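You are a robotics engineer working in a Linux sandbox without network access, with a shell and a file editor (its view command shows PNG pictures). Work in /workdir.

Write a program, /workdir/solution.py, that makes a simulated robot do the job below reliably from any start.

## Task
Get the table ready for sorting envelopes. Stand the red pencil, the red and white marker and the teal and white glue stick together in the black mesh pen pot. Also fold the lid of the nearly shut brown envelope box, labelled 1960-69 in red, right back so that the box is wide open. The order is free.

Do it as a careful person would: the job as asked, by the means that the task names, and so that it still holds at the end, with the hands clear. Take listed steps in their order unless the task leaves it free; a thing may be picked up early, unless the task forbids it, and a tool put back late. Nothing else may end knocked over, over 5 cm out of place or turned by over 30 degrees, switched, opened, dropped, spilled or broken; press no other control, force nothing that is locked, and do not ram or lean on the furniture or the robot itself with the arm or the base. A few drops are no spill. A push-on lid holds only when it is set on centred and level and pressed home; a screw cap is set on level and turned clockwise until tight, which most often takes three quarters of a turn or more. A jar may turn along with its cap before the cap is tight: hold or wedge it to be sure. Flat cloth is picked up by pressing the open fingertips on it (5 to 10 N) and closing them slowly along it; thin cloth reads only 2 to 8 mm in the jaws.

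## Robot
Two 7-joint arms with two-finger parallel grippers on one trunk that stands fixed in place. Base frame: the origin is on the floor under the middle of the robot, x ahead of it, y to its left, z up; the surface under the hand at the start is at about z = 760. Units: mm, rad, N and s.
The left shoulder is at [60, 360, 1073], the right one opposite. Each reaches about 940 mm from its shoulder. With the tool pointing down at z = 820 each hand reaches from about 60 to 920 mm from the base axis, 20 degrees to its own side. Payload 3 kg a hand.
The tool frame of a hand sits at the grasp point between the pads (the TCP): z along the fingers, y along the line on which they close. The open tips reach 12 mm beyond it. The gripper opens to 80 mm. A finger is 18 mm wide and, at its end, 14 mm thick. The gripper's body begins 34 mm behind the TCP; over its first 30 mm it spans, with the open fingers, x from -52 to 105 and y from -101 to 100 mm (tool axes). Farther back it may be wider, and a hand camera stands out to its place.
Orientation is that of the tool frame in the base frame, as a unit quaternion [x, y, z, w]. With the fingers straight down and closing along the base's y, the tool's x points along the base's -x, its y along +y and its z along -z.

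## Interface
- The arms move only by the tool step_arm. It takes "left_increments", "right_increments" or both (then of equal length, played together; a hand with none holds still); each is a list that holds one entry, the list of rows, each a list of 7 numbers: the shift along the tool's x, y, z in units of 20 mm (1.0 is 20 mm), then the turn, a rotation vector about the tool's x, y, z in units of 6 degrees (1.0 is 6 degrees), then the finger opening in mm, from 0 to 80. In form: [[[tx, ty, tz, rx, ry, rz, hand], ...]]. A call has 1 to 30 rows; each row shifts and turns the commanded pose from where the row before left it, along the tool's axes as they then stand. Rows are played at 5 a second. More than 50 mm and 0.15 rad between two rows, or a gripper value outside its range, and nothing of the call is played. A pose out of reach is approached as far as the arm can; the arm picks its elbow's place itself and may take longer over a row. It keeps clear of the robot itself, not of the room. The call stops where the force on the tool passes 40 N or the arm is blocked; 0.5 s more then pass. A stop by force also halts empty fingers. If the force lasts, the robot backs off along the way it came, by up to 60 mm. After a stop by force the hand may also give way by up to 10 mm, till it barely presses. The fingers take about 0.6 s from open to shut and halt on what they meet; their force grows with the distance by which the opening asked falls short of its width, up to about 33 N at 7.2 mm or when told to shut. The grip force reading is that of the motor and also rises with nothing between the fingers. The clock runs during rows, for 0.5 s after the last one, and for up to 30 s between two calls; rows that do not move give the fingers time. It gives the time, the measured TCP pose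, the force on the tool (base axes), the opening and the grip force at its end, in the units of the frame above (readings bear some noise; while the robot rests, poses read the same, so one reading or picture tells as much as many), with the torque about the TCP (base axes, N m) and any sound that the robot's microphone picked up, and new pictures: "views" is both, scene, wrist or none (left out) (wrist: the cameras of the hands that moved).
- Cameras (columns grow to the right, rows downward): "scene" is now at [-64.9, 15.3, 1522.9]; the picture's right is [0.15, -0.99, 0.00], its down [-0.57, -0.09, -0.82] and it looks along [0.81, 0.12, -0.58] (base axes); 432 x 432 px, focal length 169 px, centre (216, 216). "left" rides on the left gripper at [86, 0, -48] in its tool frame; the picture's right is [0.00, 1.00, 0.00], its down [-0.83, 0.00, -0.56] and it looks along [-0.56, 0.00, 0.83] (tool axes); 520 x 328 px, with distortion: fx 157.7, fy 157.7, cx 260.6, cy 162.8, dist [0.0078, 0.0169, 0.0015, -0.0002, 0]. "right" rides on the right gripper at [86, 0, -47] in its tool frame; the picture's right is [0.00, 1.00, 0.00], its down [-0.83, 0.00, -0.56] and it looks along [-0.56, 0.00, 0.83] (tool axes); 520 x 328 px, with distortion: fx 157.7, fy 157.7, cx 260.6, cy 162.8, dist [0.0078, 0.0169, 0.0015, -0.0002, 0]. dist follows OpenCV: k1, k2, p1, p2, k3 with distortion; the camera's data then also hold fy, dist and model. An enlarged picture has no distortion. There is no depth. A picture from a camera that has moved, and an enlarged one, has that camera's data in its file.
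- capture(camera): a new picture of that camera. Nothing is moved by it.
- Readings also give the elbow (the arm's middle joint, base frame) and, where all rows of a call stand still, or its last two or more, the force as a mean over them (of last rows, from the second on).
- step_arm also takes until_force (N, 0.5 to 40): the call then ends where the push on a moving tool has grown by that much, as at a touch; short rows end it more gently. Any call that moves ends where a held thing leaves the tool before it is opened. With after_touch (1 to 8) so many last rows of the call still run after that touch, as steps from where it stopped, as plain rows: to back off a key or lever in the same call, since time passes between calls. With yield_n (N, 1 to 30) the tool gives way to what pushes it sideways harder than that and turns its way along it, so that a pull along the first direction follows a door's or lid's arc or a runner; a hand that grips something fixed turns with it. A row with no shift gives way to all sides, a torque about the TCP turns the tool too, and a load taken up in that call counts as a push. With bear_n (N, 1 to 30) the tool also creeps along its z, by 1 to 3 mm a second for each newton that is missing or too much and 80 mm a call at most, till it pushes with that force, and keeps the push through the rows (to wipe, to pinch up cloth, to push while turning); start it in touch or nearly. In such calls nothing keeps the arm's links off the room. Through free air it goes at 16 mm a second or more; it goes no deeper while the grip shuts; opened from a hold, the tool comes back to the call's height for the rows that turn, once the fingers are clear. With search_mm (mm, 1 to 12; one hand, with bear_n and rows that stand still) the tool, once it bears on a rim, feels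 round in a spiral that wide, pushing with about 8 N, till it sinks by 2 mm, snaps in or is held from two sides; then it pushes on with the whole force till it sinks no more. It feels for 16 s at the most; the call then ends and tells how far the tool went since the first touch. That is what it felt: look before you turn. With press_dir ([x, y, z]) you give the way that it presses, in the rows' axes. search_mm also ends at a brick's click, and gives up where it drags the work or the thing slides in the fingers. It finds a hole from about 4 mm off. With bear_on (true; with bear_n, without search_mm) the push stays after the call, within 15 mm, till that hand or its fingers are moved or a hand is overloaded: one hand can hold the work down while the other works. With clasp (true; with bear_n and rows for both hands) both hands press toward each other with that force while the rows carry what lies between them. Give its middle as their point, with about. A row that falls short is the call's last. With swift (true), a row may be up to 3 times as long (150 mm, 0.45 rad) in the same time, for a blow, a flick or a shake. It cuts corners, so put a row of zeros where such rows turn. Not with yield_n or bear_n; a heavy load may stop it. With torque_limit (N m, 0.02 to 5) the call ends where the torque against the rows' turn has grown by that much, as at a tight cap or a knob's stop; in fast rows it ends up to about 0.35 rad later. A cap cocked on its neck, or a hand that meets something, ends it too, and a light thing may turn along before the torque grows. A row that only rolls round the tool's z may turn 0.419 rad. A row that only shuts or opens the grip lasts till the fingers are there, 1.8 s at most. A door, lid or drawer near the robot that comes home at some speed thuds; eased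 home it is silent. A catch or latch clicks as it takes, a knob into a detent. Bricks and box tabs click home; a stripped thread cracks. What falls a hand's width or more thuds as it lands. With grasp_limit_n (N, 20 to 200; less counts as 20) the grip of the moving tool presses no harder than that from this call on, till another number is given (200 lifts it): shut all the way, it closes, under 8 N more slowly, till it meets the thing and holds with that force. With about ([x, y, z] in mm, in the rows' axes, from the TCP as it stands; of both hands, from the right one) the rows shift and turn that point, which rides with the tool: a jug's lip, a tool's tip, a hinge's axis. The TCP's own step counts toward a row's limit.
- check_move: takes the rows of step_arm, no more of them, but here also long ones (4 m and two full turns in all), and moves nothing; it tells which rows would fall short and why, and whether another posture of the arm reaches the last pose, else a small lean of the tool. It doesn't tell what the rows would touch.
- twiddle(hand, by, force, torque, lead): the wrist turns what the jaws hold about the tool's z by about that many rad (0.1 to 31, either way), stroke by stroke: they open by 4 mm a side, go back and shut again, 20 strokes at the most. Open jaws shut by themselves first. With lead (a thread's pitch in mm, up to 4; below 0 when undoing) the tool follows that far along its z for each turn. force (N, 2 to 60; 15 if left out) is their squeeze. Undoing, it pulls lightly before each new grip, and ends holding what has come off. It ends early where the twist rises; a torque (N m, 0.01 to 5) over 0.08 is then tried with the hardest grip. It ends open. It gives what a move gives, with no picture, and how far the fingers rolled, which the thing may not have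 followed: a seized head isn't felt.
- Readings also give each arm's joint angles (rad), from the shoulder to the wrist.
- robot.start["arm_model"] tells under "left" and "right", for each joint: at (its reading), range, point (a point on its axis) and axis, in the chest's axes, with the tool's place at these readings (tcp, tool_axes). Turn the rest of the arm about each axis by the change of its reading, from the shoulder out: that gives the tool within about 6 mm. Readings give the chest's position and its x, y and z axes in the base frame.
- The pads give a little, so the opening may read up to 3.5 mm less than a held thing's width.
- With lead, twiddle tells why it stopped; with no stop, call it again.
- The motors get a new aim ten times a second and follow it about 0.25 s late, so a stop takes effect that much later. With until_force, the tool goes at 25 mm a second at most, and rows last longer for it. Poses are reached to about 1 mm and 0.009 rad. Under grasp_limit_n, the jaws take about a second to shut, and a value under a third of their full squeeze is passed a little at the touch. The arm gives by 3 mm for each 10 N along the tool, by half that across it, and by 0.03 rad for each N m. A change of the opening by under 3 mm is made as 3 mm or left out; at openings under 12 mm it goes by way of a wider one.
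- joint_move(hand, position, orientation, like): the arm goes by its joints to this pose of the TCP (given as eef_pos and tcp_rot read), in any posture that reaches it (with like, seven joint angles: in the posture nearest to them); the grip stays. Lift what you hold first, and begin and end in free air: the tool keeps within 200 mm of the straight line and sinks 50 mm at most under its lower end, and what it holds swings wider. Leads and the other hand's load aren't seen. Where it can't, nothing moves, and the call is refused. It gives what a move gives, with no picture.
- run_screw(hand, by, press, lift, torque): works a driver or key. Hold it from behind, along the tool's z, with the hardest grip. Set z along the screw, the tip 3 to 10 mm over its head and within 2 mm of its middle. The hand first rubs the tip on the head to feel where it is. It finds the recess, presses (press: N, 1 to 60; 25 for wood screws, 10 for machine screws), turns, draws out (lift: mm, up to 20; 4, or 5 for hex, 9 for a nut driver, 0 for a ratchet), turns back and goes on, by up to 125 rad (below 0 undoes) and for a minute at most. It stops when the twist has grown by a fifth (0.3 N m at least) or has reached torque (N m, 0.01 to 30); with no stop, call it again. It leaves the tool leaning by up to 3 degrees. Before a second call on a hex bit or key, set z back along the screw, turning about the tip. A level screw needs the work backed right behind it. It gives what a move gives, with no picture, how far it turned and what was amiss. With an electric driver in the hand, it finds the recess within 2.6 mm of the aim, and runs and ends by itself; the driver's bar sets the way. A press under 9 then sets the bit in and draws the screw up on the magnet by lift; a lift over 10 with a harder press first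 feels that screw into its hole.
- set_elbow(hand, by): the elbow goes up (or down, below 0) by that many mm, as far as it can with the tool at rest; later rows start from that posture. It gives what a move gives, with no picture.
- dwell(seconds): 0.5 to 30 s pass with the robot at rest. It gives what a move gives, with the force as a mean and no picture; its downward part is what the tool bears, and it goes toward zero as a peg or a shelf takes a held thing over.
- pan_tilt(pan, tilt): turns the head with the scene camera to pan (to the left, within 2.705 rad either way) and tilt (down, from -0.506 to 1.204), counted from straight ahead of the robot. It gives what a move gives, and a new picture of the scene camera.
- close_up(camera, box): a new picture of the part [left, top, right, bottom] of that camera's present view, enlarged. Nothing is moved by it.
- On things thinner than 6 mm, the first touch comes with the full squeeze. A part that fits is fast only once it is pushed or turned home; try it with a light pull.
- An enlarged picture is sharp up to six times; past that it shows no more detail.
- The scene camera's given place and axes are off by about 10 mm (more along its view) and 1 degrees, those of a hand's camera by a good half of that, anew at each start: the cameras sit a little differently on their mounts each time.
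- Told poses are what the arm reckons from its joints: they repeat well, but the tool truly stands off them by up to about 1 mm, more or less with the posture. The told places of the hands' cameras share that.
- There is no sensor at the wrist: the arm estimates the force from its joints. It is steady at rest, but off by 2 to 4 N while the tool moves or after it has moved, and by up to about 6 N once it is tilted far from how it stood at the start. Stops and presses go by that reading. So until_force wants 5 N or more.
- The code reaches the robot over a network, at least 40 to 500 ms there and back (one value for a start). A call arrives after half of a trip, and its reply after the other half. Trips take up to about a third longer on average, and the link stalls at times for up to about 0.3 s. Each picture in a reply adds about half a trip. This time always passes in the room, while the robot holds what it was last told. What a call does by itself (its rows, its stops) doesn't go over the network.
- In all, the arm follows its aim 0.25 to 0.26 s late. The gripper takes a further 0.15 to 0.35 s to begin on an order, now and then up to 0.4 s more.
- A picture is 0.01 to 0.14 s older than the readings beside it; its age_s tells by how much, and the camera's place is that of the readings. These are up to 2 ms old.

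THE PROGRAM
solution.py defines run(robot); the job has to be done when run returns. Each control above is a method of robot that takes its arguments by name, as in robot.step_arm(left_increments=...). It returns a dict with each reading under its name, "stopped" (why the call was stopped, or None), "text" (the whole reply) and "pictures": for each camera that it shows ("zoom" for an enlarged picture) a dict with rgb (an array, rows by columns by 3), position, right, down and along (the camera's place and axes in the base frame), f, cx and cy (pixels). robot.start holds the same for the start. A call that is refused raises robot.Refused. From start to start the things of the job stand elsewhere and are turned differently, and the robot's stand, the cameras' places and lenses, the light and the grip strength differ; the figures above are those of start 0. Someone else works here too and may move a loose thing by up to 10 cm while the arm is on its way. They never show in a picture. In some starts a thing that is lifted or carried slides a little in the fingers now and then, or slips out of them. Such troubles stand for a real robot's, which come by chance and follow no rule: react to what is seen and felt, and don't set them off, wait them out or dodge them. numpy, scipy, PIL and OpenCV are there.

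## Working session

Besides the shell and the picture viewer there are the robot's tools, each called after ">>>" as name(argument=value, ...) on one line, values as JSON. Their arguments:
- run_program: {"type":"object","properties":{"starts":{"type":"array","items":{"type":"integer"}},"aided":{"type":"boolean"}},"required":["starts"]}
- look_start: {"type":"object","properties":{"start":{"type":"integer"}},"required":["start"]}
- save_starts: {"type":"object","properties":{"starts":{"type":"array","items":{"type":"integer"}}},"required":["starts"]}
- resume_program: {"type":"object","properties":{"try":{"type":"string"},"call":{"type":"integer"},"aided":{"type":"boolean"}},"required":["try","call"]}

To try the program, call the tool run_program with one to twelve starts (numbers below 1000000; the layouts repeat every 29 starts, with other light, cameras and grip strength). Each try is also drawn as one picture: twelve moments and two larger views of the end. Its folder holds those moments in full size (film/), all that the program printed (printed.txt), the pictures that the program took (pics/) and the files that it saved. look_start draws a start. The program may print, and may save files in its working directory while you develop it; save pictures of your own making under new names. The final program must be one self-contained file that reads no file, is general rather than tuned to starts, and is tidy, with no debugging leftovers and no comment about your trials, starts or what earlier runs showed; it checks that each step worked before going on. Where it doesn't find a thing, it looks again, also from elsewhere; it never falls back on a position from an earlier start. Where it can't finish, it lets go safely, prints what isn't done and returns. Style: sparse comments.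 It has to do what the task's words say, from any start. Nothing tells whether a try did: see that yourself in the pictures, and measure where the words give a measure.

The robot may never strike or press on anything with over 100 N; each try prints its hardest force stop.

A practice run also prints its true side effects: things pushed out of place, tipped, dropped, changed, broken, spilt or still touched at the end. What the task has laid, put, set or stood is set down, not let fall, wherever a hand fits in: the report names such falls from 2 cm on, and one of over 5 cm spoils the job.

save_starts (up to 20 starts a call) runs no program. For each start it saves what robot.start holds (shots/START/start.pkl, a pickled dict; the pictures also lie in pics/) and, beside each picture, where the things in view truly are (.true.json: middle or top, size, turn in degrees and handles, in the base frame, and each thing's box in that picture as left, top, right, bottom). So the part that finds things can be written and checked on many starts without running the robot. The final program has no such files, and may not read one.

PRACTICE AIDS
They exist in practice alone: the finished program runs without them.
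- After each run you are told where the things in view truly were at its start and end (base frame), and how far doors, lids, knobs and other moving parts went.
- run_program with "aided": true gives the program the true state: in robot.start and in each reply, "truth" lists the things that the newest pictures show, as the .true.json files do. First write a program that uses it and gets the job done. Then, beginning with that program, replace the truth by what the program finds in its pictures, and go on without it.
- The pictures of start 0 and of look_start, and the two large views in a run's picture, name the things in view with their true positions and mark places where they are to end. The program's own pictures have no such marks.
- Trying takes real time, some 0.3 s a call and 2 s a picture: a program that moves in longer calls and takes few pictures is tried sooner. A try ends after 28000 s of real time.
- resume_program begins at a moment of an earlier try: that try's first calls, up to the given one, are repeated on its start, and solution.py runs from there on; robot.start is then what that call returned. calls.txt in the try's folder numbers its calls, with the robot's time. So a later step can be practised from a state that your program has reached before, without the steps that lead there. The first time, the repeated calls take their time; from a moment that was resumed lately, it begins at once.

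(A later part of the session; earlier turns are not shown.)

```bash
cd /workdir && ls . src tools runs && wc -l src/*.py && cat src/a_core.py
```

```text
.:
pics
runs
shots
solution.py
src
start0
tools
view

runs:
002_start1
004_start0
005_start0
006_start0
007_start0
008_start9
009_start0
010_start0
011_start0

src:
a_core.py
b_things.py
base0.py
c_view.py
d_truth.py
dev.py
e1.py
e2.py
e3.py
e4.py
e_job.py
kin0.py
z_dev.py

tools:
geo.py
k1.py
k2.py
mont.py
pm.py
tab.py
  228 src/a_core.py
   87 src/b_things.py
   60 src/base0.py
   95 src/c_view.py
   45 src/d_truth.py
   31 src/dev.py
   25 src/e1.py
   40 src/e2.py
   67 src/e3.py
   61 src/e4.py
  515 src/e_job.py
   36 src/kin0.py
   26 src/z_dev.py
 1316 total
"""Stand the glue stick, marker and pencil in the pen pot and fold back the envelope box's lid."""
from dataclasses import dataclass

import cv2
import numpy as np
from scipy import ndimage
from scipy.optimize import least_squares
from scipy.spatial.transform import Rotation

X, Y, Z = np.eye(3)
TABLE = 760.0
SAFE_Z = 1060.0


class Trouble(Exception):
    """A step did not work out."""


def unit(v):
    v = np.asarray(v, float)
    return v / np.linalg.norm(v, axis=-1, keepdims=True)


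def norm(v):
    return np.linalg.norm(v, axis=-1)


def heading(angle):
    return np.stack([np.cos(angle), np.sin(angle), np.zeros_like(angle)], -1)


def at_height(p, z):
    return np.array([p[0], p[1], z], float)


def frame(z, x):
    """Tool axes with the fingers along z and the camera on the side of x."""
    z = unit(z)
    x = unit(x - np.dot(x, z) * z)
    return np.column_stack([x, np.cross(z, x), z])


def turn(axis, angle):
    return Rotation.from_rotvec(unit(axis) * angle).as_matrix()


def rotvec(matrix):
    return Rotation.from_matrix(matrix).as_rotvec()


def slanted(azimuth, tilt, camera_up):
    """Tool axes that point down and, by the tilt, towards the azimuth."""
    w = heading(azimuth)
    x = w * np.cos(tilt) + Z * np.sin(tilt)
    return frame(w * np.sin(tilt) - Z * np.cos(tilt), x if camera_up else -x)


DOWN = frame(-Z, -X)


# ---------------------------------------------------------------- arms

class Chain:
    """Kinematics of one arm, for many postures at once."""

    def __init__(self, model, chest):
        self.zero = np.array(model["at"])
        self.low, self.high = np.array(model["range"]).T
        self.point = np.array(model["point"]) + chest
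        self.axis = unit(model["axis"])
        self.tcp = np.array(model["tcp"]) + chest
        self.tool = frame(model["tool_axes"][2], np.array(model["tool_axes"][0]))
        self.skew = np.array([np.cross(np.eye(3), a) for a in self.axis])

    def forward(self, q):
        """Tool places, tool axes, joint places and joint axes."""
        rot, shift = np.tile(np.eye(3), (len(q), 1, 1)), np.zeros((len(q), 3))
        points, axes = np.empty((2, len(q), 7, 3))
        for j, k in enumerate(self.skew):
            points[:, j], axes[:, j] = rot @ self.point[j] + shift, rot @ self.axis[j]
            a = (q[:, j] - self.zero[j])[:, None, None]
            rot = rot @ (np.eye(3) + np.sin(a) * k + (1 - np.cos(a)) * (k @ k))
            shift = points[:, j] - rot @ self.point[j]
        return rot @ self.tcp + shift, rot @ self.tool, points, axes

    def room(self, q):
        return np.minimum(q - self.low, self.high - q)

    def inverse(self, pos, rot, q, steps=45):
        """Postures near q that keep off the joint limits, and how far they miss."""
        for step in range(steps + 1):
            tcp, tool, points, axes = self.forward(q)
            miss = np.hstack([(pos - tcp) / 300, rotvec(rot @ tool.transpose(0, 2, 1))])
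            if step == steps:
                return q, 300 * norm(miss)
            jac_t = np.concatenate([np.cross(axes, tcp[:, None] - points) / 300, axes], 2)
            jac = jac_t.transpose(0, 2, 1)
            room = self.room(q)
            ease = 0.1 * np.sign(self.low + self.high - 2 * q) * np.exp(-room / 0.3) * (step < steps - 5)
            weighted = jac_t * np.clip((room - 0.05) / 0.15, 0.02, 1)[..., None]
            rest = miss[..., None] - jac @ ease[..., None]
            dq = (weighted @ np.linalg.solve(jac @ weighted + 1e-3 * np.eye(6), rest))[..., 0] + ease
            dq *= np.minimum(1, 0.4 / (np.abs(dq).max(1, keepdims=True) + 1e-9))
            q = np.clip(q + dq, self.low + 0.05, self.high - 0.05)


class Arm:
    def __init__(self, robot, state, name):
        self.robot, self.state, self.name = robot, state, name
        self.side = 1 if name == "left" else -1
        self.chain = Chain(robot.start["arm_model"][name], np.array(state["chest position"]))
        self.opening = 80.0
        self.camera_error = np.zeros(6)

    @property
    def pos(self):
        return np.array(self.state[self.name + "_eef_pos"], float)

    @property
    def rot(self):
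        return Rotation.from_quat(self.state[self.name + "_tcp_rot"]).as_matrix()

    @property
    def joints(self):
        return np.array(self.state[self.name + "_joint angles"], float)

    @property
    def gap(self):
        return self.state[self.name + "_finger_gap"]

    def postures(self, poses):
        """For each pose an elbow-up posture and its joints' least room (below 0: out of reach)."""
        chain, rolls = self.chain, (-2.8, -0.8, 1.2)
        pos = np.repeat([p for p, _ in poses], len(rolls), 0)
        rot = np.repeat([r for _, r in poses], len(rolls), 0)
        wrist = pos - 207 * rot[:, :, 2] - chain.point[0]
        q = np.tile([0, 0.2, 0, 1.9, 0, 1.2, 0], (len(pos), 1))
        q[:, 0] = np.arctan2(wrist[:, 1], wrist[:, 0]) * chain.axis[0, 2]
        q[:, 6] = np.tile(rolls, len(poses))
        q, miss = chain.inverse(pos, rot, q)
        room = chain.room(q)
        room[:, 3] = np.minimum(room[:, 3], 1.5 * (q[:, 3] - 0.55))
        good = (miss < 1.5) & (chain.forward(q)[2][:, 3, 2] > chain.point[0, 2] + 80)
        room = np.where(good, room.min(1), -1).reshape(len(poses), -1)
        best = room.argmax(1)
        return q.reshape(len(poses), -1, 7)[np.arange(len(poses)), best], room.max(1)

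    def rows(self, way, mm, rad):
        pos, rot, rows = self.pos, self.rot, []
        for to_pos, to_rot in way:
            spin = rotvec(rot.T @ to_rot)
            n = int(max(norm(to_pos - pos) / mm, norm(spin) / rad)) + 1
            for _ in range(n):
                shift = rot.T @ (to_pos - pos) / n
                rows.append([*(shift / 20).tolist(), *(np.degrees(spin / n) / 6).tolist(), float(self.opening)])
                rot = rot @ Rotation.from_rotvec(spin / n).as_matrix()
            pos = to_pos
        return rows

    def play(self, rows, **options):
        """Plays rows and tells why they were stopped, if they were."""
        for i in range(0, len(rows), 30):
            reply = self.robot.step_arm(**{self.name + "_increments": [rows[i:i + 30]]}, views="none", **options)
            self.state.update(reply)
            if reply["stopped"]:
                return reply["stopped"]
        return None

    def reaches(self, way):
        rows = self.rows(way, 400, 1.0)
        try:
            reply = self.robot.check_move(**{self.name + "_increments": [rows]})
        except self.robot.Refused:
            return False
        return "every row is in reach" in reply["text"]

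    def move(self, way, mm=40, rad=0.12):
        stopped = self.play(self.rows(way, mm, rad))
        if stopped:
            raise Trouble(f"the {self.name} arm was stopped: {stopped}")
        pos, rot = way[-1]
        if norm(self.pos - pos) > 6 or norm(rotvec(self.rot.T @ rot)) > 0.06:
            raise Trouble(f"the {self.name} arm fell short")

    def feel(self, pos, rot, force=6.0):
        """Moves slowly and tells whether a touch ended the move."""
        return bool(self.play(self.rows([(pos, rot)], 5, 0.04), until_force=force))

    def grip(self, opening, **options):
        self.opening = opening
        self.play([[0.0] * 6 + [float(opening)]] * 2, **options)

    def rise(self, z=SAFE_Z):
        if self.pos[2] < z - 5:
            self.play(self.rows([(at_height(self.pos, z), self.rot)], 40, 0.12))

    def route(self, pos, rot, q):
        """A straight way that turns the tool as the joints would on their way to q."""
        start = self.joints
        shares = np.linspace(0, 1, int(np.abs(q - start).max() / 0.7) + 2)[1:-1]
        if not len(shares):
            return [(pos, rot)]
        turned = self.chain.forward(start + shares[:, None] * (q - start))[1]
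        return [(self.pos + s * (pos - self.pos), r) for s, r in zip(shares, turned)] + [(pos, rot)]

    def swing(self, pos, rot, q):
        try:
            self.state.update(self.robot.joint_move(
                hand=self.name, position=pos.tolist(), like=q.tolist(),
                orientation=Rotation.from_matrix(rot).as_quat().tolist()))
        except self.robot.Refused as why:
            raise Trouble(f"the {self.name} arm cannot get there: {why}") from why

    def travel(self, pos, rot, height=SAFE_Z):
        """Up, across in a good posture, and down to the pose."""
        above = at_height(pos, max(pos[2], height))
        q, room = self.postures([(pos, rot)])
        if room[0] < 0:
            raise Trouble(f"out of the {self.name} arm's reach")
        q = self.chain.inverse(above, rot, q, 20)[0][0]
        self.rise(height)
        self.swing(above, rot, q)
        self.move([(pos, rot)])

    def park(self):
        home = np.array([360.0, 520.0 * self.side, 1200.0])
        if norm(self.pos - home) > 20:
            self.travel(home, DOWN)
```

```bash
cd /workdir && cat src/b_things.py src/c_view.py src/d_truth.py src/dev.py src/z_dev.py
```

```text
# ---------------------------------------------------------------- things

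@dataclass(frozen=True)
class Kind:
    """A rod-shaped thing; its parts are (from, to, radius, colour), counted from its cap or point."""
    name: str
    length: float
    radius: float
    inset: float
    parts: tuple


GLUE = Kind("glue stick", 97, 12.4, 12, ((0, 39, 12.4, "teal"), (39, 97, 12, "white")))
MARKER = Kind("marker", 135, 9, 20, ((0, 46, 9, "red"), (49, 127, 8.5, "white"), (127, 135, 8, "red")))
PENCIL = Kind("pencil", 172, 3.8, 26, ((0, 14, 2, "other"), (14, 151, 3.8, "red"), (151, 172, 3.8, "other")))
KINDS = (GLUE, MARKER, PENCIL)

POT_RADIUS, POT_INSIDE, POT_FLOOR, POT_RIM = 40.0, 36.0, TABLE + 4, TABLE + 98
LID_WIDTH, LID_LENGTH, SKIRT_OUT, SKIRT_DEPTH, HINGE_Z = 181.0, 392.0, 189.0, 62.0, TABLE + 123


@dataclass
class Rod:
    head: np.ndarray
    tail: np.ndarray

    @property
    def middle(self):
        return (self.head + self.tail) / 2

    @property
    def axis(self):
        return unit(self.tail - self.head)

    @property
    def standing(self):
        return abs(self.axis[2]) > 0.7

    def moved(self, pos, rot):
        return Rod(pos + rot @ self.head, pos + rot @ self.tail)

    def seen_from(self, pos, rot):
        return Rod(rot.T @ (self.head - pos), rot.T @ (self.tail - pos))

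    def apart(self, other):
        return max(norm(self.head - other.head), norm(self.tail - other.tail))

    def distance(self, points):
        along = np.clip((points - self.head) @ self.axis, 0, norm(self.tail - self.head))
        return norm(points - self.head - along[..., None] * self.axis)


@dataclass
class Box:
    """The envelope box: the near end of its hinge, the hinge's heading and the lid's angle."""
    x: float
    y: float
    yaw: float
    angle: float

    def place(self, local):
        return np.array([self.x, self.y, 0]) + np.asarray(local, float) @ turn(Z, self.yaw).T

    def on_lid(self, back, out, up, angle=None):
        """A point that lies back along the hinge, out from it, and up from the lid's top."""
        a = np.radians(self.angle if angle is None else angle)
        return self.place([back, up * np.sin(a) - out * np.cos(a), HINGE_Z + out * np.sin(a) + up * np.cos(a)])


def hand_outline(opening):
    """Points on the hand, its camera and the wrist, in the tool frame."""
    def grid(xs, ys, zs):
        return np.stack(np.meshgrid(xs, ys, zs), -1).reshape(-1, 3)

    across, ring = np.linspace(-101, 101, 13), heading(np.arange(16) * np.pi / 8)
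    tips, roots = opening / 2 + 14, opening / 2 + 26
    return np.vstack([
        grid([-9, 9], [-tips, tips, -opening / 2, opening / 2], [12, -6]), grid([-10, 10], [-roots, roots], [-28]),
        grid([-20, 0, 20], across, [-34]), grid([-30, 30], across, [-65, -100]),
        grid([-52], [-17, 0, 17], [-45, -68, -90]), grid([72, 88, 105], [-16, 16], [-33, -68]), [[52, 0, -75]],
        90 * ring - 118 * Z, 60 * ring - 170 * Z])


def column_distance(points, centre, radius, top):
    return np.hypot(np.maximum(norm(points[..., :2] - centre[:2]) - radius, 0), np.maximum(points[..., 2] - top, 0))


# ---------------------------------------------------------------- cameras

class View:
    """A picture with its camera; the error is a shift and a turn along the camera's own axes."""

    def __init__(self, picture, error=np.zeros(6)):
        axes = frame(picture["along"], np.asarray(picture["right"], float))
        self.centre = picture["position"] + axes @ error[:3]
        self.axes = axes @ Rotation.from_rotvec(error[3:]).as_matrix()
        self.f, self.middle = picture["f"], np.array([picture["cx"], picture["cy"]])
        self.rgb = picture["rgb"]
        if picture.get("dist") is not None:
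            lens = np.array([[self.f, 0, self.middle[0]], [0, picture["fy"], self.middle[1]], [0, 0, 1]])
            plain = lens.copy()
            plain[1, 1] = self.f
            self.rgb = cv2.undistort(self.rgb, lens, np.asarray(picture["dist"], float), None, plain)
        self.size = np.array(self.rgb.shape[1::-1])

    def project(self, points):
        local = (points - self.centre) @ self.axes
        depth = local[..., 2:]
        return np.where(depth > 5, self.f * local[..., :2] / np.maximum(depth, 5) + self.middle, -1e4)

    def rays(self, pixels):
        flat = (np.asarray(pixels, float) - self.middle) / self.f
        return unit(np.concatenate([flat, np.ones_like(flat[..., :1])], -1) @ self.axes.T)

    def on_level(self, pixels, z):
        rays = self.rays(pixels)
        return self.centre + rays * (z - self.centre[2]) / np.minimum(rays[..., 2:], -1e-3)

    def sees(self, points):
        pixels = self.project(points)
        return ((pixels > 2) & (pixels < self.size - 2)).all(-1)

    def sample(self, image, points):
        """The image's values where the points show; nan where they don't."""
        pixels = (self.project(points) - 0.5).astype(np.float32).reshape(-1, 2)
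        rows = -(-len(pixels) // 1024)
        pixels = np.resize(pixels, (rows, 1024, 2))
        values = cv2.remap(image, pixels, None, cv2.INTER_LINEAR, borderValue=(np.nan,) * 4)
        return values.reshape(rows * 1024, -1)[:points[..., 0].size].reshape(points.shape[:-1] + image.shape[2:])


class Cameras:
    def __init__(self, robot, state, arms):
        self.robot, self.state = robot, state
        self.mounts = {}
        for arm in arms:
            view = View(robot.start["pictures"][arm.name])
            self.mounts[arm.name] = (view, arm.rot.T @ (view.centre - arm.pos), arm.rot.T @ view.axes)

    def tool_for(self, arm, eye, rot):
        """The tool's place that brings the hand's camera to the eye point."""
        return eye - rot @ self.mounts[arm.name][1]

    def wide(self, arm):
        return View(self.robot.capture(camera=arm.name)["pictures"][arm.name], arm.camera_error)

    def close(self, arm, points):
        """A picture by the hand's camera, enlarged around the points."""
        view, shift, axes = self.mounts[arm.name]
        view.centre, view.axes = arm.pos + arm.rot @ shift, arm.rot @ axes
        pixels = np.clip(view.project(points), 0, view.size)
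        low, high = pixels.min(0) - 12, pixels.max(0) + 12
        half = view.size * np.clip(((high - low) / view.size).max(), 0.2, 1) / 2
        middle = np.clip((low + high) / 2, half, view.size - half)
        reply = self.robot.close_up(camera=arm.name, box=[*(middle - half).tolist(), *(middle + half).tolist()])
        return View(reply["pictures"]["zoom"], arm.camera_error)

    def head(self, points, zoom):
        """A picture by the head's camera, pieced together from enlarged parts that cover the points."""
        aim = points.mean(0) - [-60, 0, 1510]
        reply = self.robot.pan_tilt(pan=float(np.arctan2(aim[1], aim[0])), tilt=float(np.arctan2(-aim[2], norm(aim[:2]))))
        self.state.update(reply)
        view = View(reply["pictures"]["scene"])
        pixels = np.clip(view.project(points), 0, view.size)
        side = view.size[0] * min(1, view.f / zoom)
        low = np.minimum(pixels.min(0), view.size - side)
        span = np.maximum(pixels.max(0) - low, side)
        scale = zoom / view.f
        whole = np.zeros((*np.round(span * scale).astype(int)[::-1], 3), np.uint8)
        middle = (view.middle - low) * scale
        corners = [np.linspace(0, s - side, int(np.ceil((s - 3) / (side - 2)))) for s in span]
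        for left in low[0] + corners[0]:
            for top in low[1] + corners[1]:
                part = self.robot.close_up(camera="scene", box=[float(v) for v in (left, top, left + side, top + side)])
                part = View(part["pictures"]["zoom"])
                k = zoom / part.f
                warp = np.column_stack([k * np.eye(2), middle - 0.5 - k * (part.middle - 0.5)])
                cv2.warpAffine(part.rgb, warp, whole.shape[1::-1], whole, borderMode=cv2.BORDER_TRANSPARENT)
        view.rgb, view.f, view.middle, view.size = whole, zoom, middle, np.array(whole.shape[1::-1])
        return view

NAMES={GLUE:'glue stick',MARKER:'marker pen',PENCIL:'pencil'}
def true_rod(kind,hint=None):
    t=DEV.truth.get(NAMES[kind])
    if t is None: return None
    c=np.array(t['centre']); h=t['foot_top_z'][1]-t['foot_top_z'][0]
    if kind is GLUE:
        if t['tilt']<3: u=Z
        elif hint is not None: u=hint
        else: u=heading(np.radians(t['yaw']))
    else:
        if h<2*kind.radius+5: u=heading(np.radians(t['yaw']))
        else:
            el=np.radians(t['tilt']); 
            opts=[a*heading(np.radians(t['yaw']))*np.cos(e)+b*Z*np.sin(e) for a in(1,-1) for b in (1,-1) for e in (el,)]
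            u=max(opts,key=lambda o:o@hint) if hint is not None else opts[0]
    return Rod(c+u*kind.length/2,c-u*kind.length/2)
def camera_error(views): return np.zeros(6)
def find_box(view,near):
    t=DEV.truth['sixties envelope box lid']; return Box(t['pivot'][0]-196,t['pivot'][1],0.,t['now'])
fit_box=find_box
def find_pot(view,centre,span):
    if 'pen pot' not in DEV.truth: return None
    p=at_height(DEV.truth['pen pot']['centre'],TABLE)
    return p if (np.abs(p-centre)[:2]<span).all() else None
def find_rod(view,kind,centre,span):
    r=true_rod(kind)
    return r if r and (np.abs(r.middle-centre)[:2]<span).all() else None
def find_held(view,kind,held,pos,rot):
    t=DEV.truth[NAMES[kind]]
    c=rot.T@(np.array(t['centre'])-pos)
    print('   held',DEV.n,kind.name,'centre in tool',c.round(1),'was',held.middle.round(1),'tilt',t['tilt'],'exp',round(np.degrees(np.arcsin(abs((rot@held.axis)[2])))),'gap',DEV.state['left_finger_gap'],DEV.state['right_finger_gap'])
    c[1]=0
    if norm(c-held.middle)<2: return held
    foot,top=sorted((held.head,held.tail),key=norm,reverse=True)
    u=unit(foot-top); piv=top-(top@u)*u
    u2=unit(c-piv); s=np.sign(u@held.axis)
    return Rod(c-s*u2*kind.length/2,c+s*u2*kind.length/2)
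def pot_contents(view,pot):
    return {k for k in KINDS if NAMES[k] in DEV.truth and norm(np.array(DEV.truth[NAMES[k]]['centre'])[:2]-pot[:2])<45 and DEV.truth[NAMES[k]]['centre'][2]>795}
def room_in_pot(view,pot,spots):
    d=[np.full(len(spots),50.)]
    for k in pot_contents(view,pot):
        d.append(norm((pot+spots-DEV.truth[NAMES[k]]['centre'])[:,:2])-k.radius)
    return np.min(d,0)

import pickle as _pk
from PIL import Image as _Im
class Dev:
    """development wrapper: logs calls and saves pictures with their data"""
    def __init__(s,robot):
        s._r=robot; s.start=robot.start; s.Refused=robot.Refused; s.n=0; s.truth={}; s.state={}; s.tag=''; s.arms={}
        s._note(robot.start,'start',{})
    def _note(s,r,name,kw):
        for t in r.get('truth',[]) or []:
            s.truth[t['name']]=t
        s.state.update({k:v for k,v in r.items() if k not in('pictures','text','truth')})
        for c,p in (r.get('pictures') or {}).items():
            d=dict(p); d['state']=dict(s.state); d['truth']=r.get('truth'); d['cam']=kw.get('camera',c); d['box']=kw.get('box')
            ok,buf=cv2.imencode('.png',p['rgb'][...,::-1]); d['rgb']=None; d['png']=buf.tobytes()
            d['err']={k:v.camera_error.copy() for k,v in getattr(s,'arms',{}).items()}
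            _pk.dump(d,open(f"p{s.n:03d}_{d['cam']}{'_z' if c=='zoom' else ''}_{s.tag}.pkl",'wb'))
        if r.get('stopped') and 'as much as was asked' not in r['stopped']: print(f'   [{s.n}] {name} stopped:',r['stopped'])
        for k in r:
            if 'sound' in k or 'heard' in k: print(f'   [{s.n}] {k}',r[k])
    def __getattr__(s,name):
        f=getattr(s._r,name)
        def call(**kw):
            s.n+=1
            try: r=f(**kw)
            except s.Refused as e:
                print(f'   [{s.n}] {name} refused:',e); raise
            s._note(r,name,kw)
            if name=='check_move' and 'every row is in reach' not in r['text']: print(f'   [{s.n}] check:',r['text'][:300].replace('\n',' / '))
            return r
        return call

import functools as _ft, time as _time
def _trace(cls,names):
    for n in names:
        def mk(f,n):
            @_ft.wraps(f)
            def g(self,*a,**k):
                old=DEV.tag; DEV.tag=n.replace('_','')+''.join('-'+x.name.split()[0] for x in a if isinstance(x,Kind))
                if n in ('stand','fold_lid','set_down','insert','recover','survey'): print(f"[{DEV.n} t={DEV.state['time_s']}] {DEV.tag}")
                try:
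                    r=f(self,*a,**k)
                    if n=='plan_grasp': print('   grasp',r.arm.name,r.pos.round(),'z',r.rot[:,2].round(2),'direct',r.direct)
                    return r
                finally: DEV.tag=old
            return g
        setattr(cls,n,mk(getattr(cls,n),n))
_trace(Job,['calibrate','survey','search','inspect_pot','plan_grasp','look_again','check_hold','insert','follow_pot','set_down','stand','measure_box','fold_lid','check_lid','recover'])
def run(robot):
    global DEV
    np.set_printoptions(precision=2,suppress=True)
    DEV=Dev(robot)
    job=Job(DEV); DEV.arms={a.name:a for a in job.arms}
    t=_time.time(); job.run()
    print('real',round(_time.time()-t),'cpu',round(_time.process_time()))
    for n in ('glue stick','marker pen','pencil','pen pot'):
        if n in DEV.truth: t=DEV.truth[n]; print('  end',n,t['centre'],t['tilt'],t['foot_top_z'])
```

```bash
cd /workdir && cat src/e_job.py
```

```text
# ---------------------------------------------------------------- the job

WORK_AREA = np.array([[x, y, z] for x in (190, 740) for y in (-640, 600) for z in (TABLE, TABLE + 140)])


@dataclass
class Grasp:
    arm: Arm
    pos: np.ndarray
    rot: np.ndarray
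    direct: bool


def around(points, margin):
    points = np.atleast_2d(points)
    return np.vstack([points + margin * step for step in (X, -X, Y, -Y)])


def hang(held):
    """The held rod's far end in the tool frame, and the tilt of the tool that stands it upright."""
    foot, top = sorted((held.head, held.tail), key=norm, reverse=True)
    return foot, np.arctan2(foot[0] - top[0], foot[2] - top[2])


class Job:
    def __init__(self, robot):
        self.state = dict(robot.start)
        self.left, self.right = self.arms = [Arm(robot, self.state, name) for name in ("left", "right")]
        self.cameras = Cameras(robot, self.state, self.arms)
        self.pot = self.box = self.pot_view = None
        self.rods, self.inside, self.held = {}, set(), {}
        self.lid_open = False

    # -- finding things

    def calibrate(self, arm):
        self.make_way(arm)
        views = []
        for x, y, z, yaw, tilt in ((470, 250, 1070, 180, 0), (500, 380, 1060, 115, 10), (520, 60, 1070, 245, 10),
                                   (610, 220, 1060, 180, 35), (560, 200, 1090, 90, 35), (470, 200, 1060, 215, -22)):
            pose = np.array([x, y * arm.side, z], float), slanted(np.radians(yaw * arm.side), np.radians(tilt), True)
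            if views:
                arm.move([pose])
            else:
                arm.travel(*pose)
            views.append(self.cameras.wide(arm))
        arm.camera_error = camera_error(views)

    def make_way(self, arm=None):
        for other in self.arms:
            if other is not arm:
                other.park()

    def survey(self):
        """Looks over the table with the head, both arms out of the way."""
        self.make_way()
        view = self.cameras.head(WORK_AREA, 560)
        self.box = find_box(view, self.box) or self.box
        self.note(view, np.array([470.0, -20.0, TABLE]), (290, 630))

    def note(self, view, centre, span):
        pot = find_pot(view, centre, span)
        if pot is not None and (self.pot is None or norm(pot - self.pot) > 30):
            self.pot, self.pot_view = pot, None
        for kind in KINDS:
            if kind not in self.inside:
                rod = find_rod(view, kind, centre, span)
                if rod:
                    self.rods[kind] = rod

    def hover(self, eye):
        """Brings a hand's camera to the eye point, looking straight down."""
        options = []
        for arm in self.arms:
            rots = [slanted(a, np.radians(34), True) for a in np.radians(np.arange(0, 360, 30))]
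            poses = [(self.cameras.tool_for(arm, eye, rot), rot) for rot in rots]
            q, room = arm.postures(poses)
            cost = 0.06 * np.abs(q - arm.joints).sum(1) - np.minimum(room, 0.5) + 9 * (room < 0.1)
            options.append((cost.min(), arm, poses[cost.argmin()]))
        _, arm, pose = min(options, key=lambda option: option[0])
        self.make_way(arm)
        arm.travel(*pose, height=pose[0][2])
        return arm

    def search(self, found):
        """Looks with the head, then from above with the hands, till the test is met."""
        if found():
            return
        self.survey()
        for y in (-200, 150, -480, 430):
            if found():
                return
            spot = np.array([440.0, y, TABLE])
            arm = self.hover(spot + 390 * Z)
            self.note(self.cameras.close(arm, around(spot, 260)), spot, (290, 290))
        if not found():
            raise Trouble("not found on the table")

    def inspect_pot(self):
        """Looks into the pot from above: its exact place and what stands in it."""
        for _ in range(4):
            self.search(lambda: self.pot is not None)
            arm = self.hover(at_height(self.pot, TABLE + 400))
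            view = self.cameras.close(arm, around(at_height(self.pot, POT_RIM), 85))
            expected, self.pot = self.pot, find_pot(view, self.pot, (45, 45))
            if self.pot is None:
                self.pot = find_pot(self.cameras.close(arm, around(expected, 230)), expected, (150, 150))
            elif norm(self.pot - expected) < 25:
                self.pot_view, self.inside = view, pot_contents(view, self.pot)
                self.rods = {kind: rod for kind, rod in self.rods.items() if kind not in self.inside}
                return
        raise Trouble("the pen pot was not found")

    # -- planning

    def clearance(self, poses, opening, without=()):
        """The hand's least distance from what stands on the table, for each pose."""
        outline = hand_outline(opening)
        points = np.array([pos + outline @ rot.T for pos, rot in poses])
        gaps = [np.full(points.shape[:2], 100.0)]
        if self.pot is not None:
            gaps.append(column_distance(points, self.pot, POT_RADIUS, POT_RIM + 3))
            for kind in self.inside - {GLUE}:
                gaps.append(column_distance(points, self.pot, POT_RADIUS + kind.length - 130, TABLE + kind.length))
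        for kind, rod in self.rods.items():
            if kind not in without:
                gaps.append(rod.distance(points) - kind.radius)
        if self.box and self.box not in without:
            local = (points - [self.box.x, self.box.y, 0]) @ turn(Z, self.box.yaw)
            above = np.maximum(points[..., 2] - HINGE_Z - SKIRT_DEPTH, 0)
            beside = np.maximum(-SKIRT_OUT - 12 - local[..., 1], 0)
            gaps.append(np.hypot(above, np.minimum(np.hypot(np.maximum(-9 - local[..., 0], 0), beside),
                                                   np.maximum(24 - local[..., 0], 0))))
        return np.min(gaps, 0).min(1)

    def rate(self, arm, poses, opening, without=()):
        """How well each pose suits the arm; below 0 where it does not."""
        room = arm.postures(poses)[1]
        clear = self.clearance(poses, opening, without)
        return np.where((room > 0.15) & (clear > 5), np.minimum(room, 0.6) + np.minimum(clear, 25) / 20, -9)

    def plan_grasp(self, kind, prefer=None):
        """A grasp from which the rod can go into the pot, or else one to bring it to a better place."""
        rod, options = self.rods[kind], []
        if rod.standing:
            top = at_height(rod.middle, TABLE + kind.length - 5)
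            options += [(top, slanted(a, 0, False), 0, 0) for a in np.radians(np.arange(0, 360, 15))]
        else:
            for top, down in ((rod.tail, -rod.axis), (rod.head, rod.axis)):
                azimuth = np.arctan2(down[1], down[0])
                for tilt in np.radians([44, 35, 26, 0]):
                    z = TABLE + 12 * np.cos(tilt) + 9 * np.sin(tilt)
                    rot = slanted(azimuth, tilt, True)
                    if tilt:
                        options.append((at_height(top + kind.inset * down, z), rot, np.pi / 2 - tilt, 1.5 * tilt))
                    for share in (0.12, 0.3, 0.5, 0.7, 0.88):
                        options.append((at_height(top + share * kind.length * down, z), rot, None,
                                        -abs(share - 0.5) - tilt))
        best = (0, None)
        for arm in self.arms:
            rating = self.rate(arm, [option[:2] for option in options], 2 * kind.radius + 26, [kind])
            over_pot = at_height(self.pot, POT_FLOOR + kind.length - kind.inset)
            at_pot = {None: -1}
            for (pos, rot, upright, merit), score in zip(options, rating):
                if upright not in at_pot:
                    rots = [slanted(a, upright, False) for a in np.radians(np.arange(0, 360, 30))]
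                    at_pot[upright] = arm.postures([(over_pot, r) for r in rots])[1].max()
                direct = at_pot[upright] > 0.3
                if score > 0:
                    score += 5 + merit + direct * (10 + min(at_pot[upright], 0.6))
                    if prefer and prefer.arm is arm:
                        score += 0.5 - 0.3 * norm(rotvec(prefer.rot.T @ rot))
                    if score > best[0]:
                        best = (score, Grasp(arm, pos, rot, direct))
        if best[1] is None:
            raise Trouble(f"no way to grasp the {kind.name}")
        return best[1]

    # -- handling the rods

    def look_again(self, arm, kind, span):
        """Looks for the rod near its place and tells by how much that has changed."""
        before = self.rods.pop(kind)
        rod = find_rod(self.cameras.close(arm, around([before.head, before.tail], span + 15)), kind,
                       before.middle, (span, span))
        if rod is None:
            rod = find_rod(self.cameras.wide(arm), kind, before.middle, (140, 140))
        if rod is None:
            raise Trouble(f"the {kind.name} is not where it was")
        self.rods[kind] = rod
        return rod.apart(before)

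    def pick(self, kind):
        grasp = None
        for _ in range(6):
            grasp = self.plan_grasp(kind, grasp)
            arm = grasp.arm
            self.make_way(arm)
            arm.grip(2 * kind.radius + 26 + 25 * self.rods[kind].standing)
            above = at_height(grasp.pos, max(grasp.pos[2] + 60, POT_RIM + 35))
            if norm(arm.pos - above) < 130 and norm(rotvec(arm.rot.T @ grasp.rot)) < 0.6:
                arm.move([(at_height(arm.pos, above[2]), arm.rot), (above, grasp.rot)])
            else:
                arm.travel(above, grasp.rot)
            if self.look_again(arm, kind, 45) < 3:
                if self.close_on(kind, grasp):
                    return grasp
                arm.rise(above[2])
        raise Trouble(f"the {kind.name} could not be grasped")

    def close_on(self, kind, grasp):
        """Lowers the open fingers round the rod, looking on the way, and shuts them if it is still there."""
        arm, standing = grasp.arm, self.rods[kind].standing
        if arm.feel(grasp.pos + 26 * Z, grasp.rot, 8) or self.look_again(arm, kind, 25) > 6:
            return False
        touched = arm.feel(grasp.pos - (0 if standing else 4) * Z, grasp.rot, 6)
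        if touched and (standing or arm.pos[2] > grasp.pos[2] + 4):
            return False
        if self.look_again(arm, kind, 25) > 6:
            return False
        if not standing:
            arm.move([(at_height(grasp.pos, max(arm.pos[2] + 0.3, grasp.pos[2])), grasp.rot)])
        opening = arm.opening
        arm.grip(0)
        if not self.grips(arm, kind):
            arm.grip(opening)
            return False
        held = self.rods.pop(kind).seen_from(arm.pos, arm.rot)
        held.head[1] = held.tail[1] = 0
        self.held[arm] = (kind, held)
        return True

    @staticmethod
    def grips(arm, kind):
        return 2 * kind.radius - 4.5 < arm.gap < 2 * kind.radius + 4

    def check_hold(self, arm, look=True):
        """Makes sure that the rod is still in the fingers, and sees how it sits in them."""
        kind, held = self.held[arm]
        if arm.gap < 1.5 or (kind is not PENCIL and arm.gap < kind.radius):
            del self.held[arm]
            raise Trouble(f"the {kind.name} slipped out of the fingers")
        if look:
            rod = held.moved(arm.pos, arm.rot)
            view = self.cameras.close(arm, np.vstack([around([rod.head, rod.tail], 22), arm.pos]))
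            held = find_held(view, kind, held, arm.pos, arm.rot)
            self.held[arm] = (kind, held)
        return held

    def carry(self, arm, pos, rot, then=()):
        """Takes the held rod over everything on the table to a pose, from which the arm can go on as given."""
        held = self.held[arm][1]
        q = arm.postures(list(then[-1:]) or [(pos, rot)])[0]
        q = arm.chain.inverse(pos, rot, q, 20)[0][0]
        top = POT_RIM + 25 + max([0] + [kind.length - 95 for kind in self.inside])
        ends = np.array([held.head, held.tail, 15 * Z])
        way = [(arm.pos, arm.rot)] + arm.route(pos, rot, q)
        way = [(at_height(p, max(p[2], top - (ends @ r.T)[:, 2].min())), r) for p, r in way] + [(pos, rot)]
        arm.move(way[:1], mm=25)
        self.check_hold(arm, look=False)
        if arm.reaches(way[1:] + list(then)):
            arm.move(way[1:], mm=30, rad=0.1)
        else:
            arm.rise(SAFE_Z + 50)
            arm.swing(at_height(pos, SAFE_Z + 50), rot, q)
            arm.move([(pos, rot)], mm=30)
        self.check_hold(arm, look=False)

    def free_spots(self, kind):
        """Places in the pot, counted from its middle, with the most room first."""
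        spots = np.array([r * heading(a) for r in (0, 8, 14, 18, 22, 25) for a in np.radians(np.arange(0, 360, 10))])
        room = np.minimum(room_in_pot(self.pot_view, self.pot, spots), POT_INSIDE + 1 - norm(spots)) - kind.radius
        room = np.minimum(room, 6.5) + 0.2 * room + 0.15 * norm(spots) if kind is not PENCIL else room
        return spots[np.argsort(-room)]

    def insert(self, arm, kind):
        """Stands the held rod on the floor of the pot and lets go."""
        spots = self.free_spots(kind)
        for _ in range(3):
            spot = spots[0]
            foot, upright = hang(self.check_hold(arm))
            azimuths = np.radians(np.arange(0, 360, 15))
            poses = []
            for a in azimuths:
                # A short rod goes in aslant, so that the fingers fit in the mouth of the pot.
                lean = np.radians(7) if kind is GLUE and abs(upright) < 0.35 else 0
                place = 17 * heading(a) if lean and not self.inside else spot
                rot = slanted(a, upright + lean, False)
                poses.append((at_height(self.pot + place, POT_FLOOR + 25 * (kind is GLUE)) - rot @ foot, rot, place))
            q, room = arm.postures([pose[:2] for pose in poses])
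            inside, self.inside = self.inside, set()
            clear = self.clearance([(p + 14 * Z, r) for p, r, _ in poses], arm.gap + 8)
            self.inside = inside
            best = np.argmax(np.minimum(room, 0.6) + np.minimum(clear, 12) / 10 - 0.04 * np.abs(q - arm.joints).sum(1)
                             - 9 * (room < 0.15))
            if room[best] < 0.15:
                raise Trouble(f"the pen pot is out of the {arm.name} arm's reach")
            if self.lower_into_pot(arm, kind, azimuths[best], poses[best][2], lean):
                return
            spots = spots[norm(spots - spot) > 12]
        raise Trouble(f"the {kind.name} would not go into the pot")

    def lower_into_pot(self, arm, kind, azimuth, spot, lean):
        top = POT_RIM + 22 + max([0] + [other.length - 95 for other in self.inside])

        def pose(z, peek=False):
            foot, upright = hang(self.held[arm][1])
            rot = slanted(azimuth, min(upright + lean, np.radians(22)) if peek else upright + lean, False)
            return at_height(self.pot + spot, z) - rot @ foot, rot

        self.carry(arm, *pose(top, True), then=[pose(top), pose(POT_FLOOR)])
        for _ in range(4):
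            before = pose(top, True)[0]
            self.follow_pot(arm)
            self.check_hold(arm)
            if norm(pose(top, True)[0] - before) < 8:
                break
            arm.move([pose(top, True)], mm=20)
        arm.move([pose(top)], mm=15, rad=0.08)
        planned = self.held[arm][1]
        if self.check_hold(arm).apart(planned) > 2:
            arm.move([pose(top)], mm=15, rad=0.08)
        arm.feel(*pose(POT_FLOOR - 8))
        if arm.gap < 1.5:
            self.check_hold(arm, look=False)
        rod = self.held[arm][1].moved(arm.pos, arm.rot)
        foot = min(rod.head, rod.tail, key=lambda end: end[2])
        if foot[2] > POT_FLOOR + 19:
            arm.move([(arm.pos + (top - foot[2]) * Z, arm.rot)], mm=20)
            return False
        if kind is not GLUE and norm(spot) > 5:
            tip = turn(np.cross(Z, spot), np.arctan2(max(POT_INSIDE - 3 - kind.radius - norm(spot), 0), 94))
            arm.move([(foot + 1.5 * Z + tip @ (arm.pos - foot), tip @ arm.rot)], mm=4, rad=0.03)
        self.let_go(arm, 6 if kind is GLUE else 12)
        return True

    def follow_pot(self, arm):
        pot = find_pot(self.cameras.close(arm, around([self.pot, at_height(self.pot, POT_RIM)], 62)), self.pot, (20, 20))
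        if pot is None:
            pot = find_pot(self.cameras.wide(arm), self.pot, (130, 130))
        if pot is None:
            self.pot = self.pot_view = None
            raise Trouble("the pen pot is not where it was")
        if self.pot_view:
            self.pot_view.centre = self.pot_view.centre + pot - self.pot
        self.pot = pot

    def let_go(self, arm, by):
        arm.grip(arm.gap + by)
        self.held.pop(arm, None)
        arm.move([(arm.pos - 32 * arm.rot[:, 2] + 8 * Z, arm.rot)], mm=10)
        arm.rise(TABLE + 240)

    def set_down(self, arm):
        """Puts the held rod on a free part of the table that both arms reach, upright or flat as suits the grip."""
        kind = self.held[arm][0]
        held = self.check_hold(arm)
        foot, upright = hang(held)
        standing = kind is GLUE and abs(upright) < 0.6
        tilt = upright if standing else np.clip(abs(upright) - np.pi / 2, -np.radians(44), np.radians(44))
        tilt *= 1 if standing else np.sign(upright)
        rots = [slanted(a, tilt, False) for a in np.radians(np.arange(0, 360, 30))]
        far = self.box.x - 130 if self.box else 480
        spots = np.array([[x, y, TABLE] for x in np.linspace(far - 140, far, 3) for y in np.arange(-180, 181, 45)])
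        outline = hand_outline(arm.gap + 20)
        poses = []
        for rot in rots:
            rod = held.moved(np.zeros(3), rot)
            drop = min(min(rod.head[2], rod.tail[2]) - kind.radius * (not standing), (outline @ rot.T)[:, 2].min())
            poses += [(at_height(spot - rod.middle, TABLE - drop), rot) for spot in spots]
        others = [rod.distance(spots) for rod in self.rods.values()] + [np.full(len(spots), 150.0)]
        if self.pot is not None:
            others.append(norm(spots - self.pot) - POT_RADIUS)
        free = np.tile(np.min(others, 0) / 60 - np.abs(spots[:, 1]) / 400, len(rots))
        rating = self.rate(arm, poses, arm.gap + 20) + free
        pos, rot = poses[rating.argmax()]
        self.carry(arm, pos + 40 * Z, rot, then=[(pos, rot)])
        arm.feel(pos - 6 * Z, rot)
        self.check_hold(arm, look=False)
        self.rods[kind] = held.moved(arm.pos, arm.rot)
        self.let_go(arm, 20)

    def stand(self, kind):
        for _ in range(4):
            if self.pot_view is None:
                self.inspect_pot()
            if kind in self.inside:
                return
            self.search(lambda: kind in self.rods)
            grasp = self.pick(kind)
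            grasp.arm.move([(grasp.arm.pos + 30 * Z, grasp.arm.rot)], mm=10)
            if grasp.direct:
                self.insert(grasp.arm, kind)
                self.pot_view = None
            else:
                self.set_down(grasp.arm)
        raise Trouble(f"the {kind.name} is not in the pot")

    # -- the lid

    def measure_box(self):
        """Looks at the box's front from near by with the right hand."""
        for _ in range(3):
            self.search(lambda: self.box is not None)
            before, arm = self.box, self.right
            rot = slanted(before.yaw, 0, False)
            self.make_way(arm)
            arm.travel(self.cameras.tool_for(arm, before.place([-190, -110, TABLE + 340]), rot), rot)
            corners = np.array([before.place([x, y, z]) for x in (-30, 150) for y in (-260, 70)
                                for z in (TABLE, HINGE_Z + 70)])
            self.box = fit_box(self.cameras.close(arm, corners), before)
            if self.box and np.hypot(self.box.x - before.x, self.box.y - before.y) < 45:
                return
        raise Trouble("the envelope box was not found")

    def lifter(self, angle, camera_up):
        """The pose in which the slanted fingers of the right hand bear the near corner of the lid's skirt."""
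        tilt = np.radians(np.interp(angle, [18, 110], [40, 60]))
        rot = slanted(self.box.yaw + np.pi / 2, tilt, camera_up)
        edge = self.box.on_lid(-3, SKIRT_OUT, -SKIRT_DEPTH, angle)
        return edge + rot @ [-9 if camera_up else 9, 0, 7], rot

    def catcher(self, angle):
        """The pose in which the slanted fingers of the left hand bear the outer edge of the lid's top."""
        rot = slanted(self.box.yaw - np.pi / 2, np.pi / 4, True)
        if angle < 135:
            return self.box.on_lid(50, LID_WIDTH - 18, 2, angle) - rot @ [9, 0, 12], rot
        return self.box.on_lid(50, LID_WIDTH, 2, angle) + rot @ [-9, 0, 6], rot

    def fold_lid(self):
        """The right hand lifts the lid over its balance; the left one catches it and eases it down."""
        self.measure_box()
        box, left, right = self.box, self.left, self.right
        if box.angle < 165:
            start = min(box.angle, 95) - 1.5
            camera_up = self.clearance([self.lifter(start, False)], 0, [box])[0] < 8
            pos, rot = self.lifter(start, camera_up)
            right.grip(0)
            right.travel(pos - 32 * rot[:, 2] + 25 * Z, rot, SAFE_Z + 70 * (start > 40))
            if right.feel(pos - 28 * rot[:, 2], rot, 8) or right.feel(pos, rot, 8):
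                raise Trouble("the fingers did not get under the lid")
            right.move([self.lifter(a, camera_up) for a in np.linspace(start, 88, 24)], mm=12)

            pos, rot = self.catcher(113)
            aside = box.place(Y) - box.place(0 * Y)
            left.grip(0)
            left.travel(pos + 90 * aside + 30 * Z, rot)
            left.move([(pos, rot)], mm=20)
            right.move([self.lifter(a, camera_up) for a in np.linspace(88, 106, 10)], mm=6)
            right.move([(right.pos - 90 * aside + 50 * Z, right.rot)], mm=25)
            left.move([self.catcher(a) for a in np.linspace(113, 170.5, 20)], mm=12)
            left.move([(left.pos + 32 * aside, rot)], mm=3)
            left.move([(left.pos + 20 * aside + 100 * Z, rot)], mm=25)
        self.check_lid()
        if not self.lid_open:
            raise Trouble("the lid is not wide open")

    def check_lid(self):
        self.make_way()
        corners = np.array([self.box.place([x, y, z]) for x in (-60, 400) for y in (-250, 250)
                            for z in (TABLE, HINGE_Z + 100)])
        seen = find_box(self.cameras.head(corners, 560), self.box)
        self.lid_open = bool(seen and seen.angle > 165)
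        if seen:
            self.box.angle = seen.angle

    # -- all of it

    def recover(self):
        """Puts down what is held, takes the hands up and forgets what may have moved."""
        for arm in self.arms:
            for step in (self.set_down, self.set_down, self.lower_and_release):
                try:
                    if arm in self.held:
                        step(arm)
                except Trouble as why:
                    print(why)
            arm.play(arm.rows([(arm.pos - 25 * arm.rot[:, 2], arm.rot)], 15, 0.1))
            arm.rise()
        self.rods, self.pot_view = {}, None

    def lower_and_release(self, arm):
        arm.feel(at_height(arm.pos, TABLE), arm.rot)
        self.let_go(arm, 20)

    def attempt(self, step, *args, tries=4):
        for _ in range(tries):
            try:
                return step(*args)
            except Trouble as why:
                print(why)
                self.recover()

    def run(self):
        for arm in self.arms:
            self.attempt(self.calibrate, arm)
        self.attempt(self.survey)
        for _ in range(2):
            self.attempt(self.stand, GLUE)
            if not self.lid_open:
                self.attempt(self.fold_lid, tries=3)
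            self.attempt(self.stand, MARKER)
            self.attempt(self.stand, PENCIL)
            if self.lid_open and len(self.inside) == len(KINDS):
                break
        self.attempt(self.make_way)
        missing = [f"the {kind.name} is not in the pen pot" for kind in KINDS if kind not in self.inside]
        missing += [] if self.lid_open else ["the lid is not folded back"]
        print("Not done: " + "; ".join(missing) if missing else "Done.")


def run(robot):
    Job(robot).run()
```

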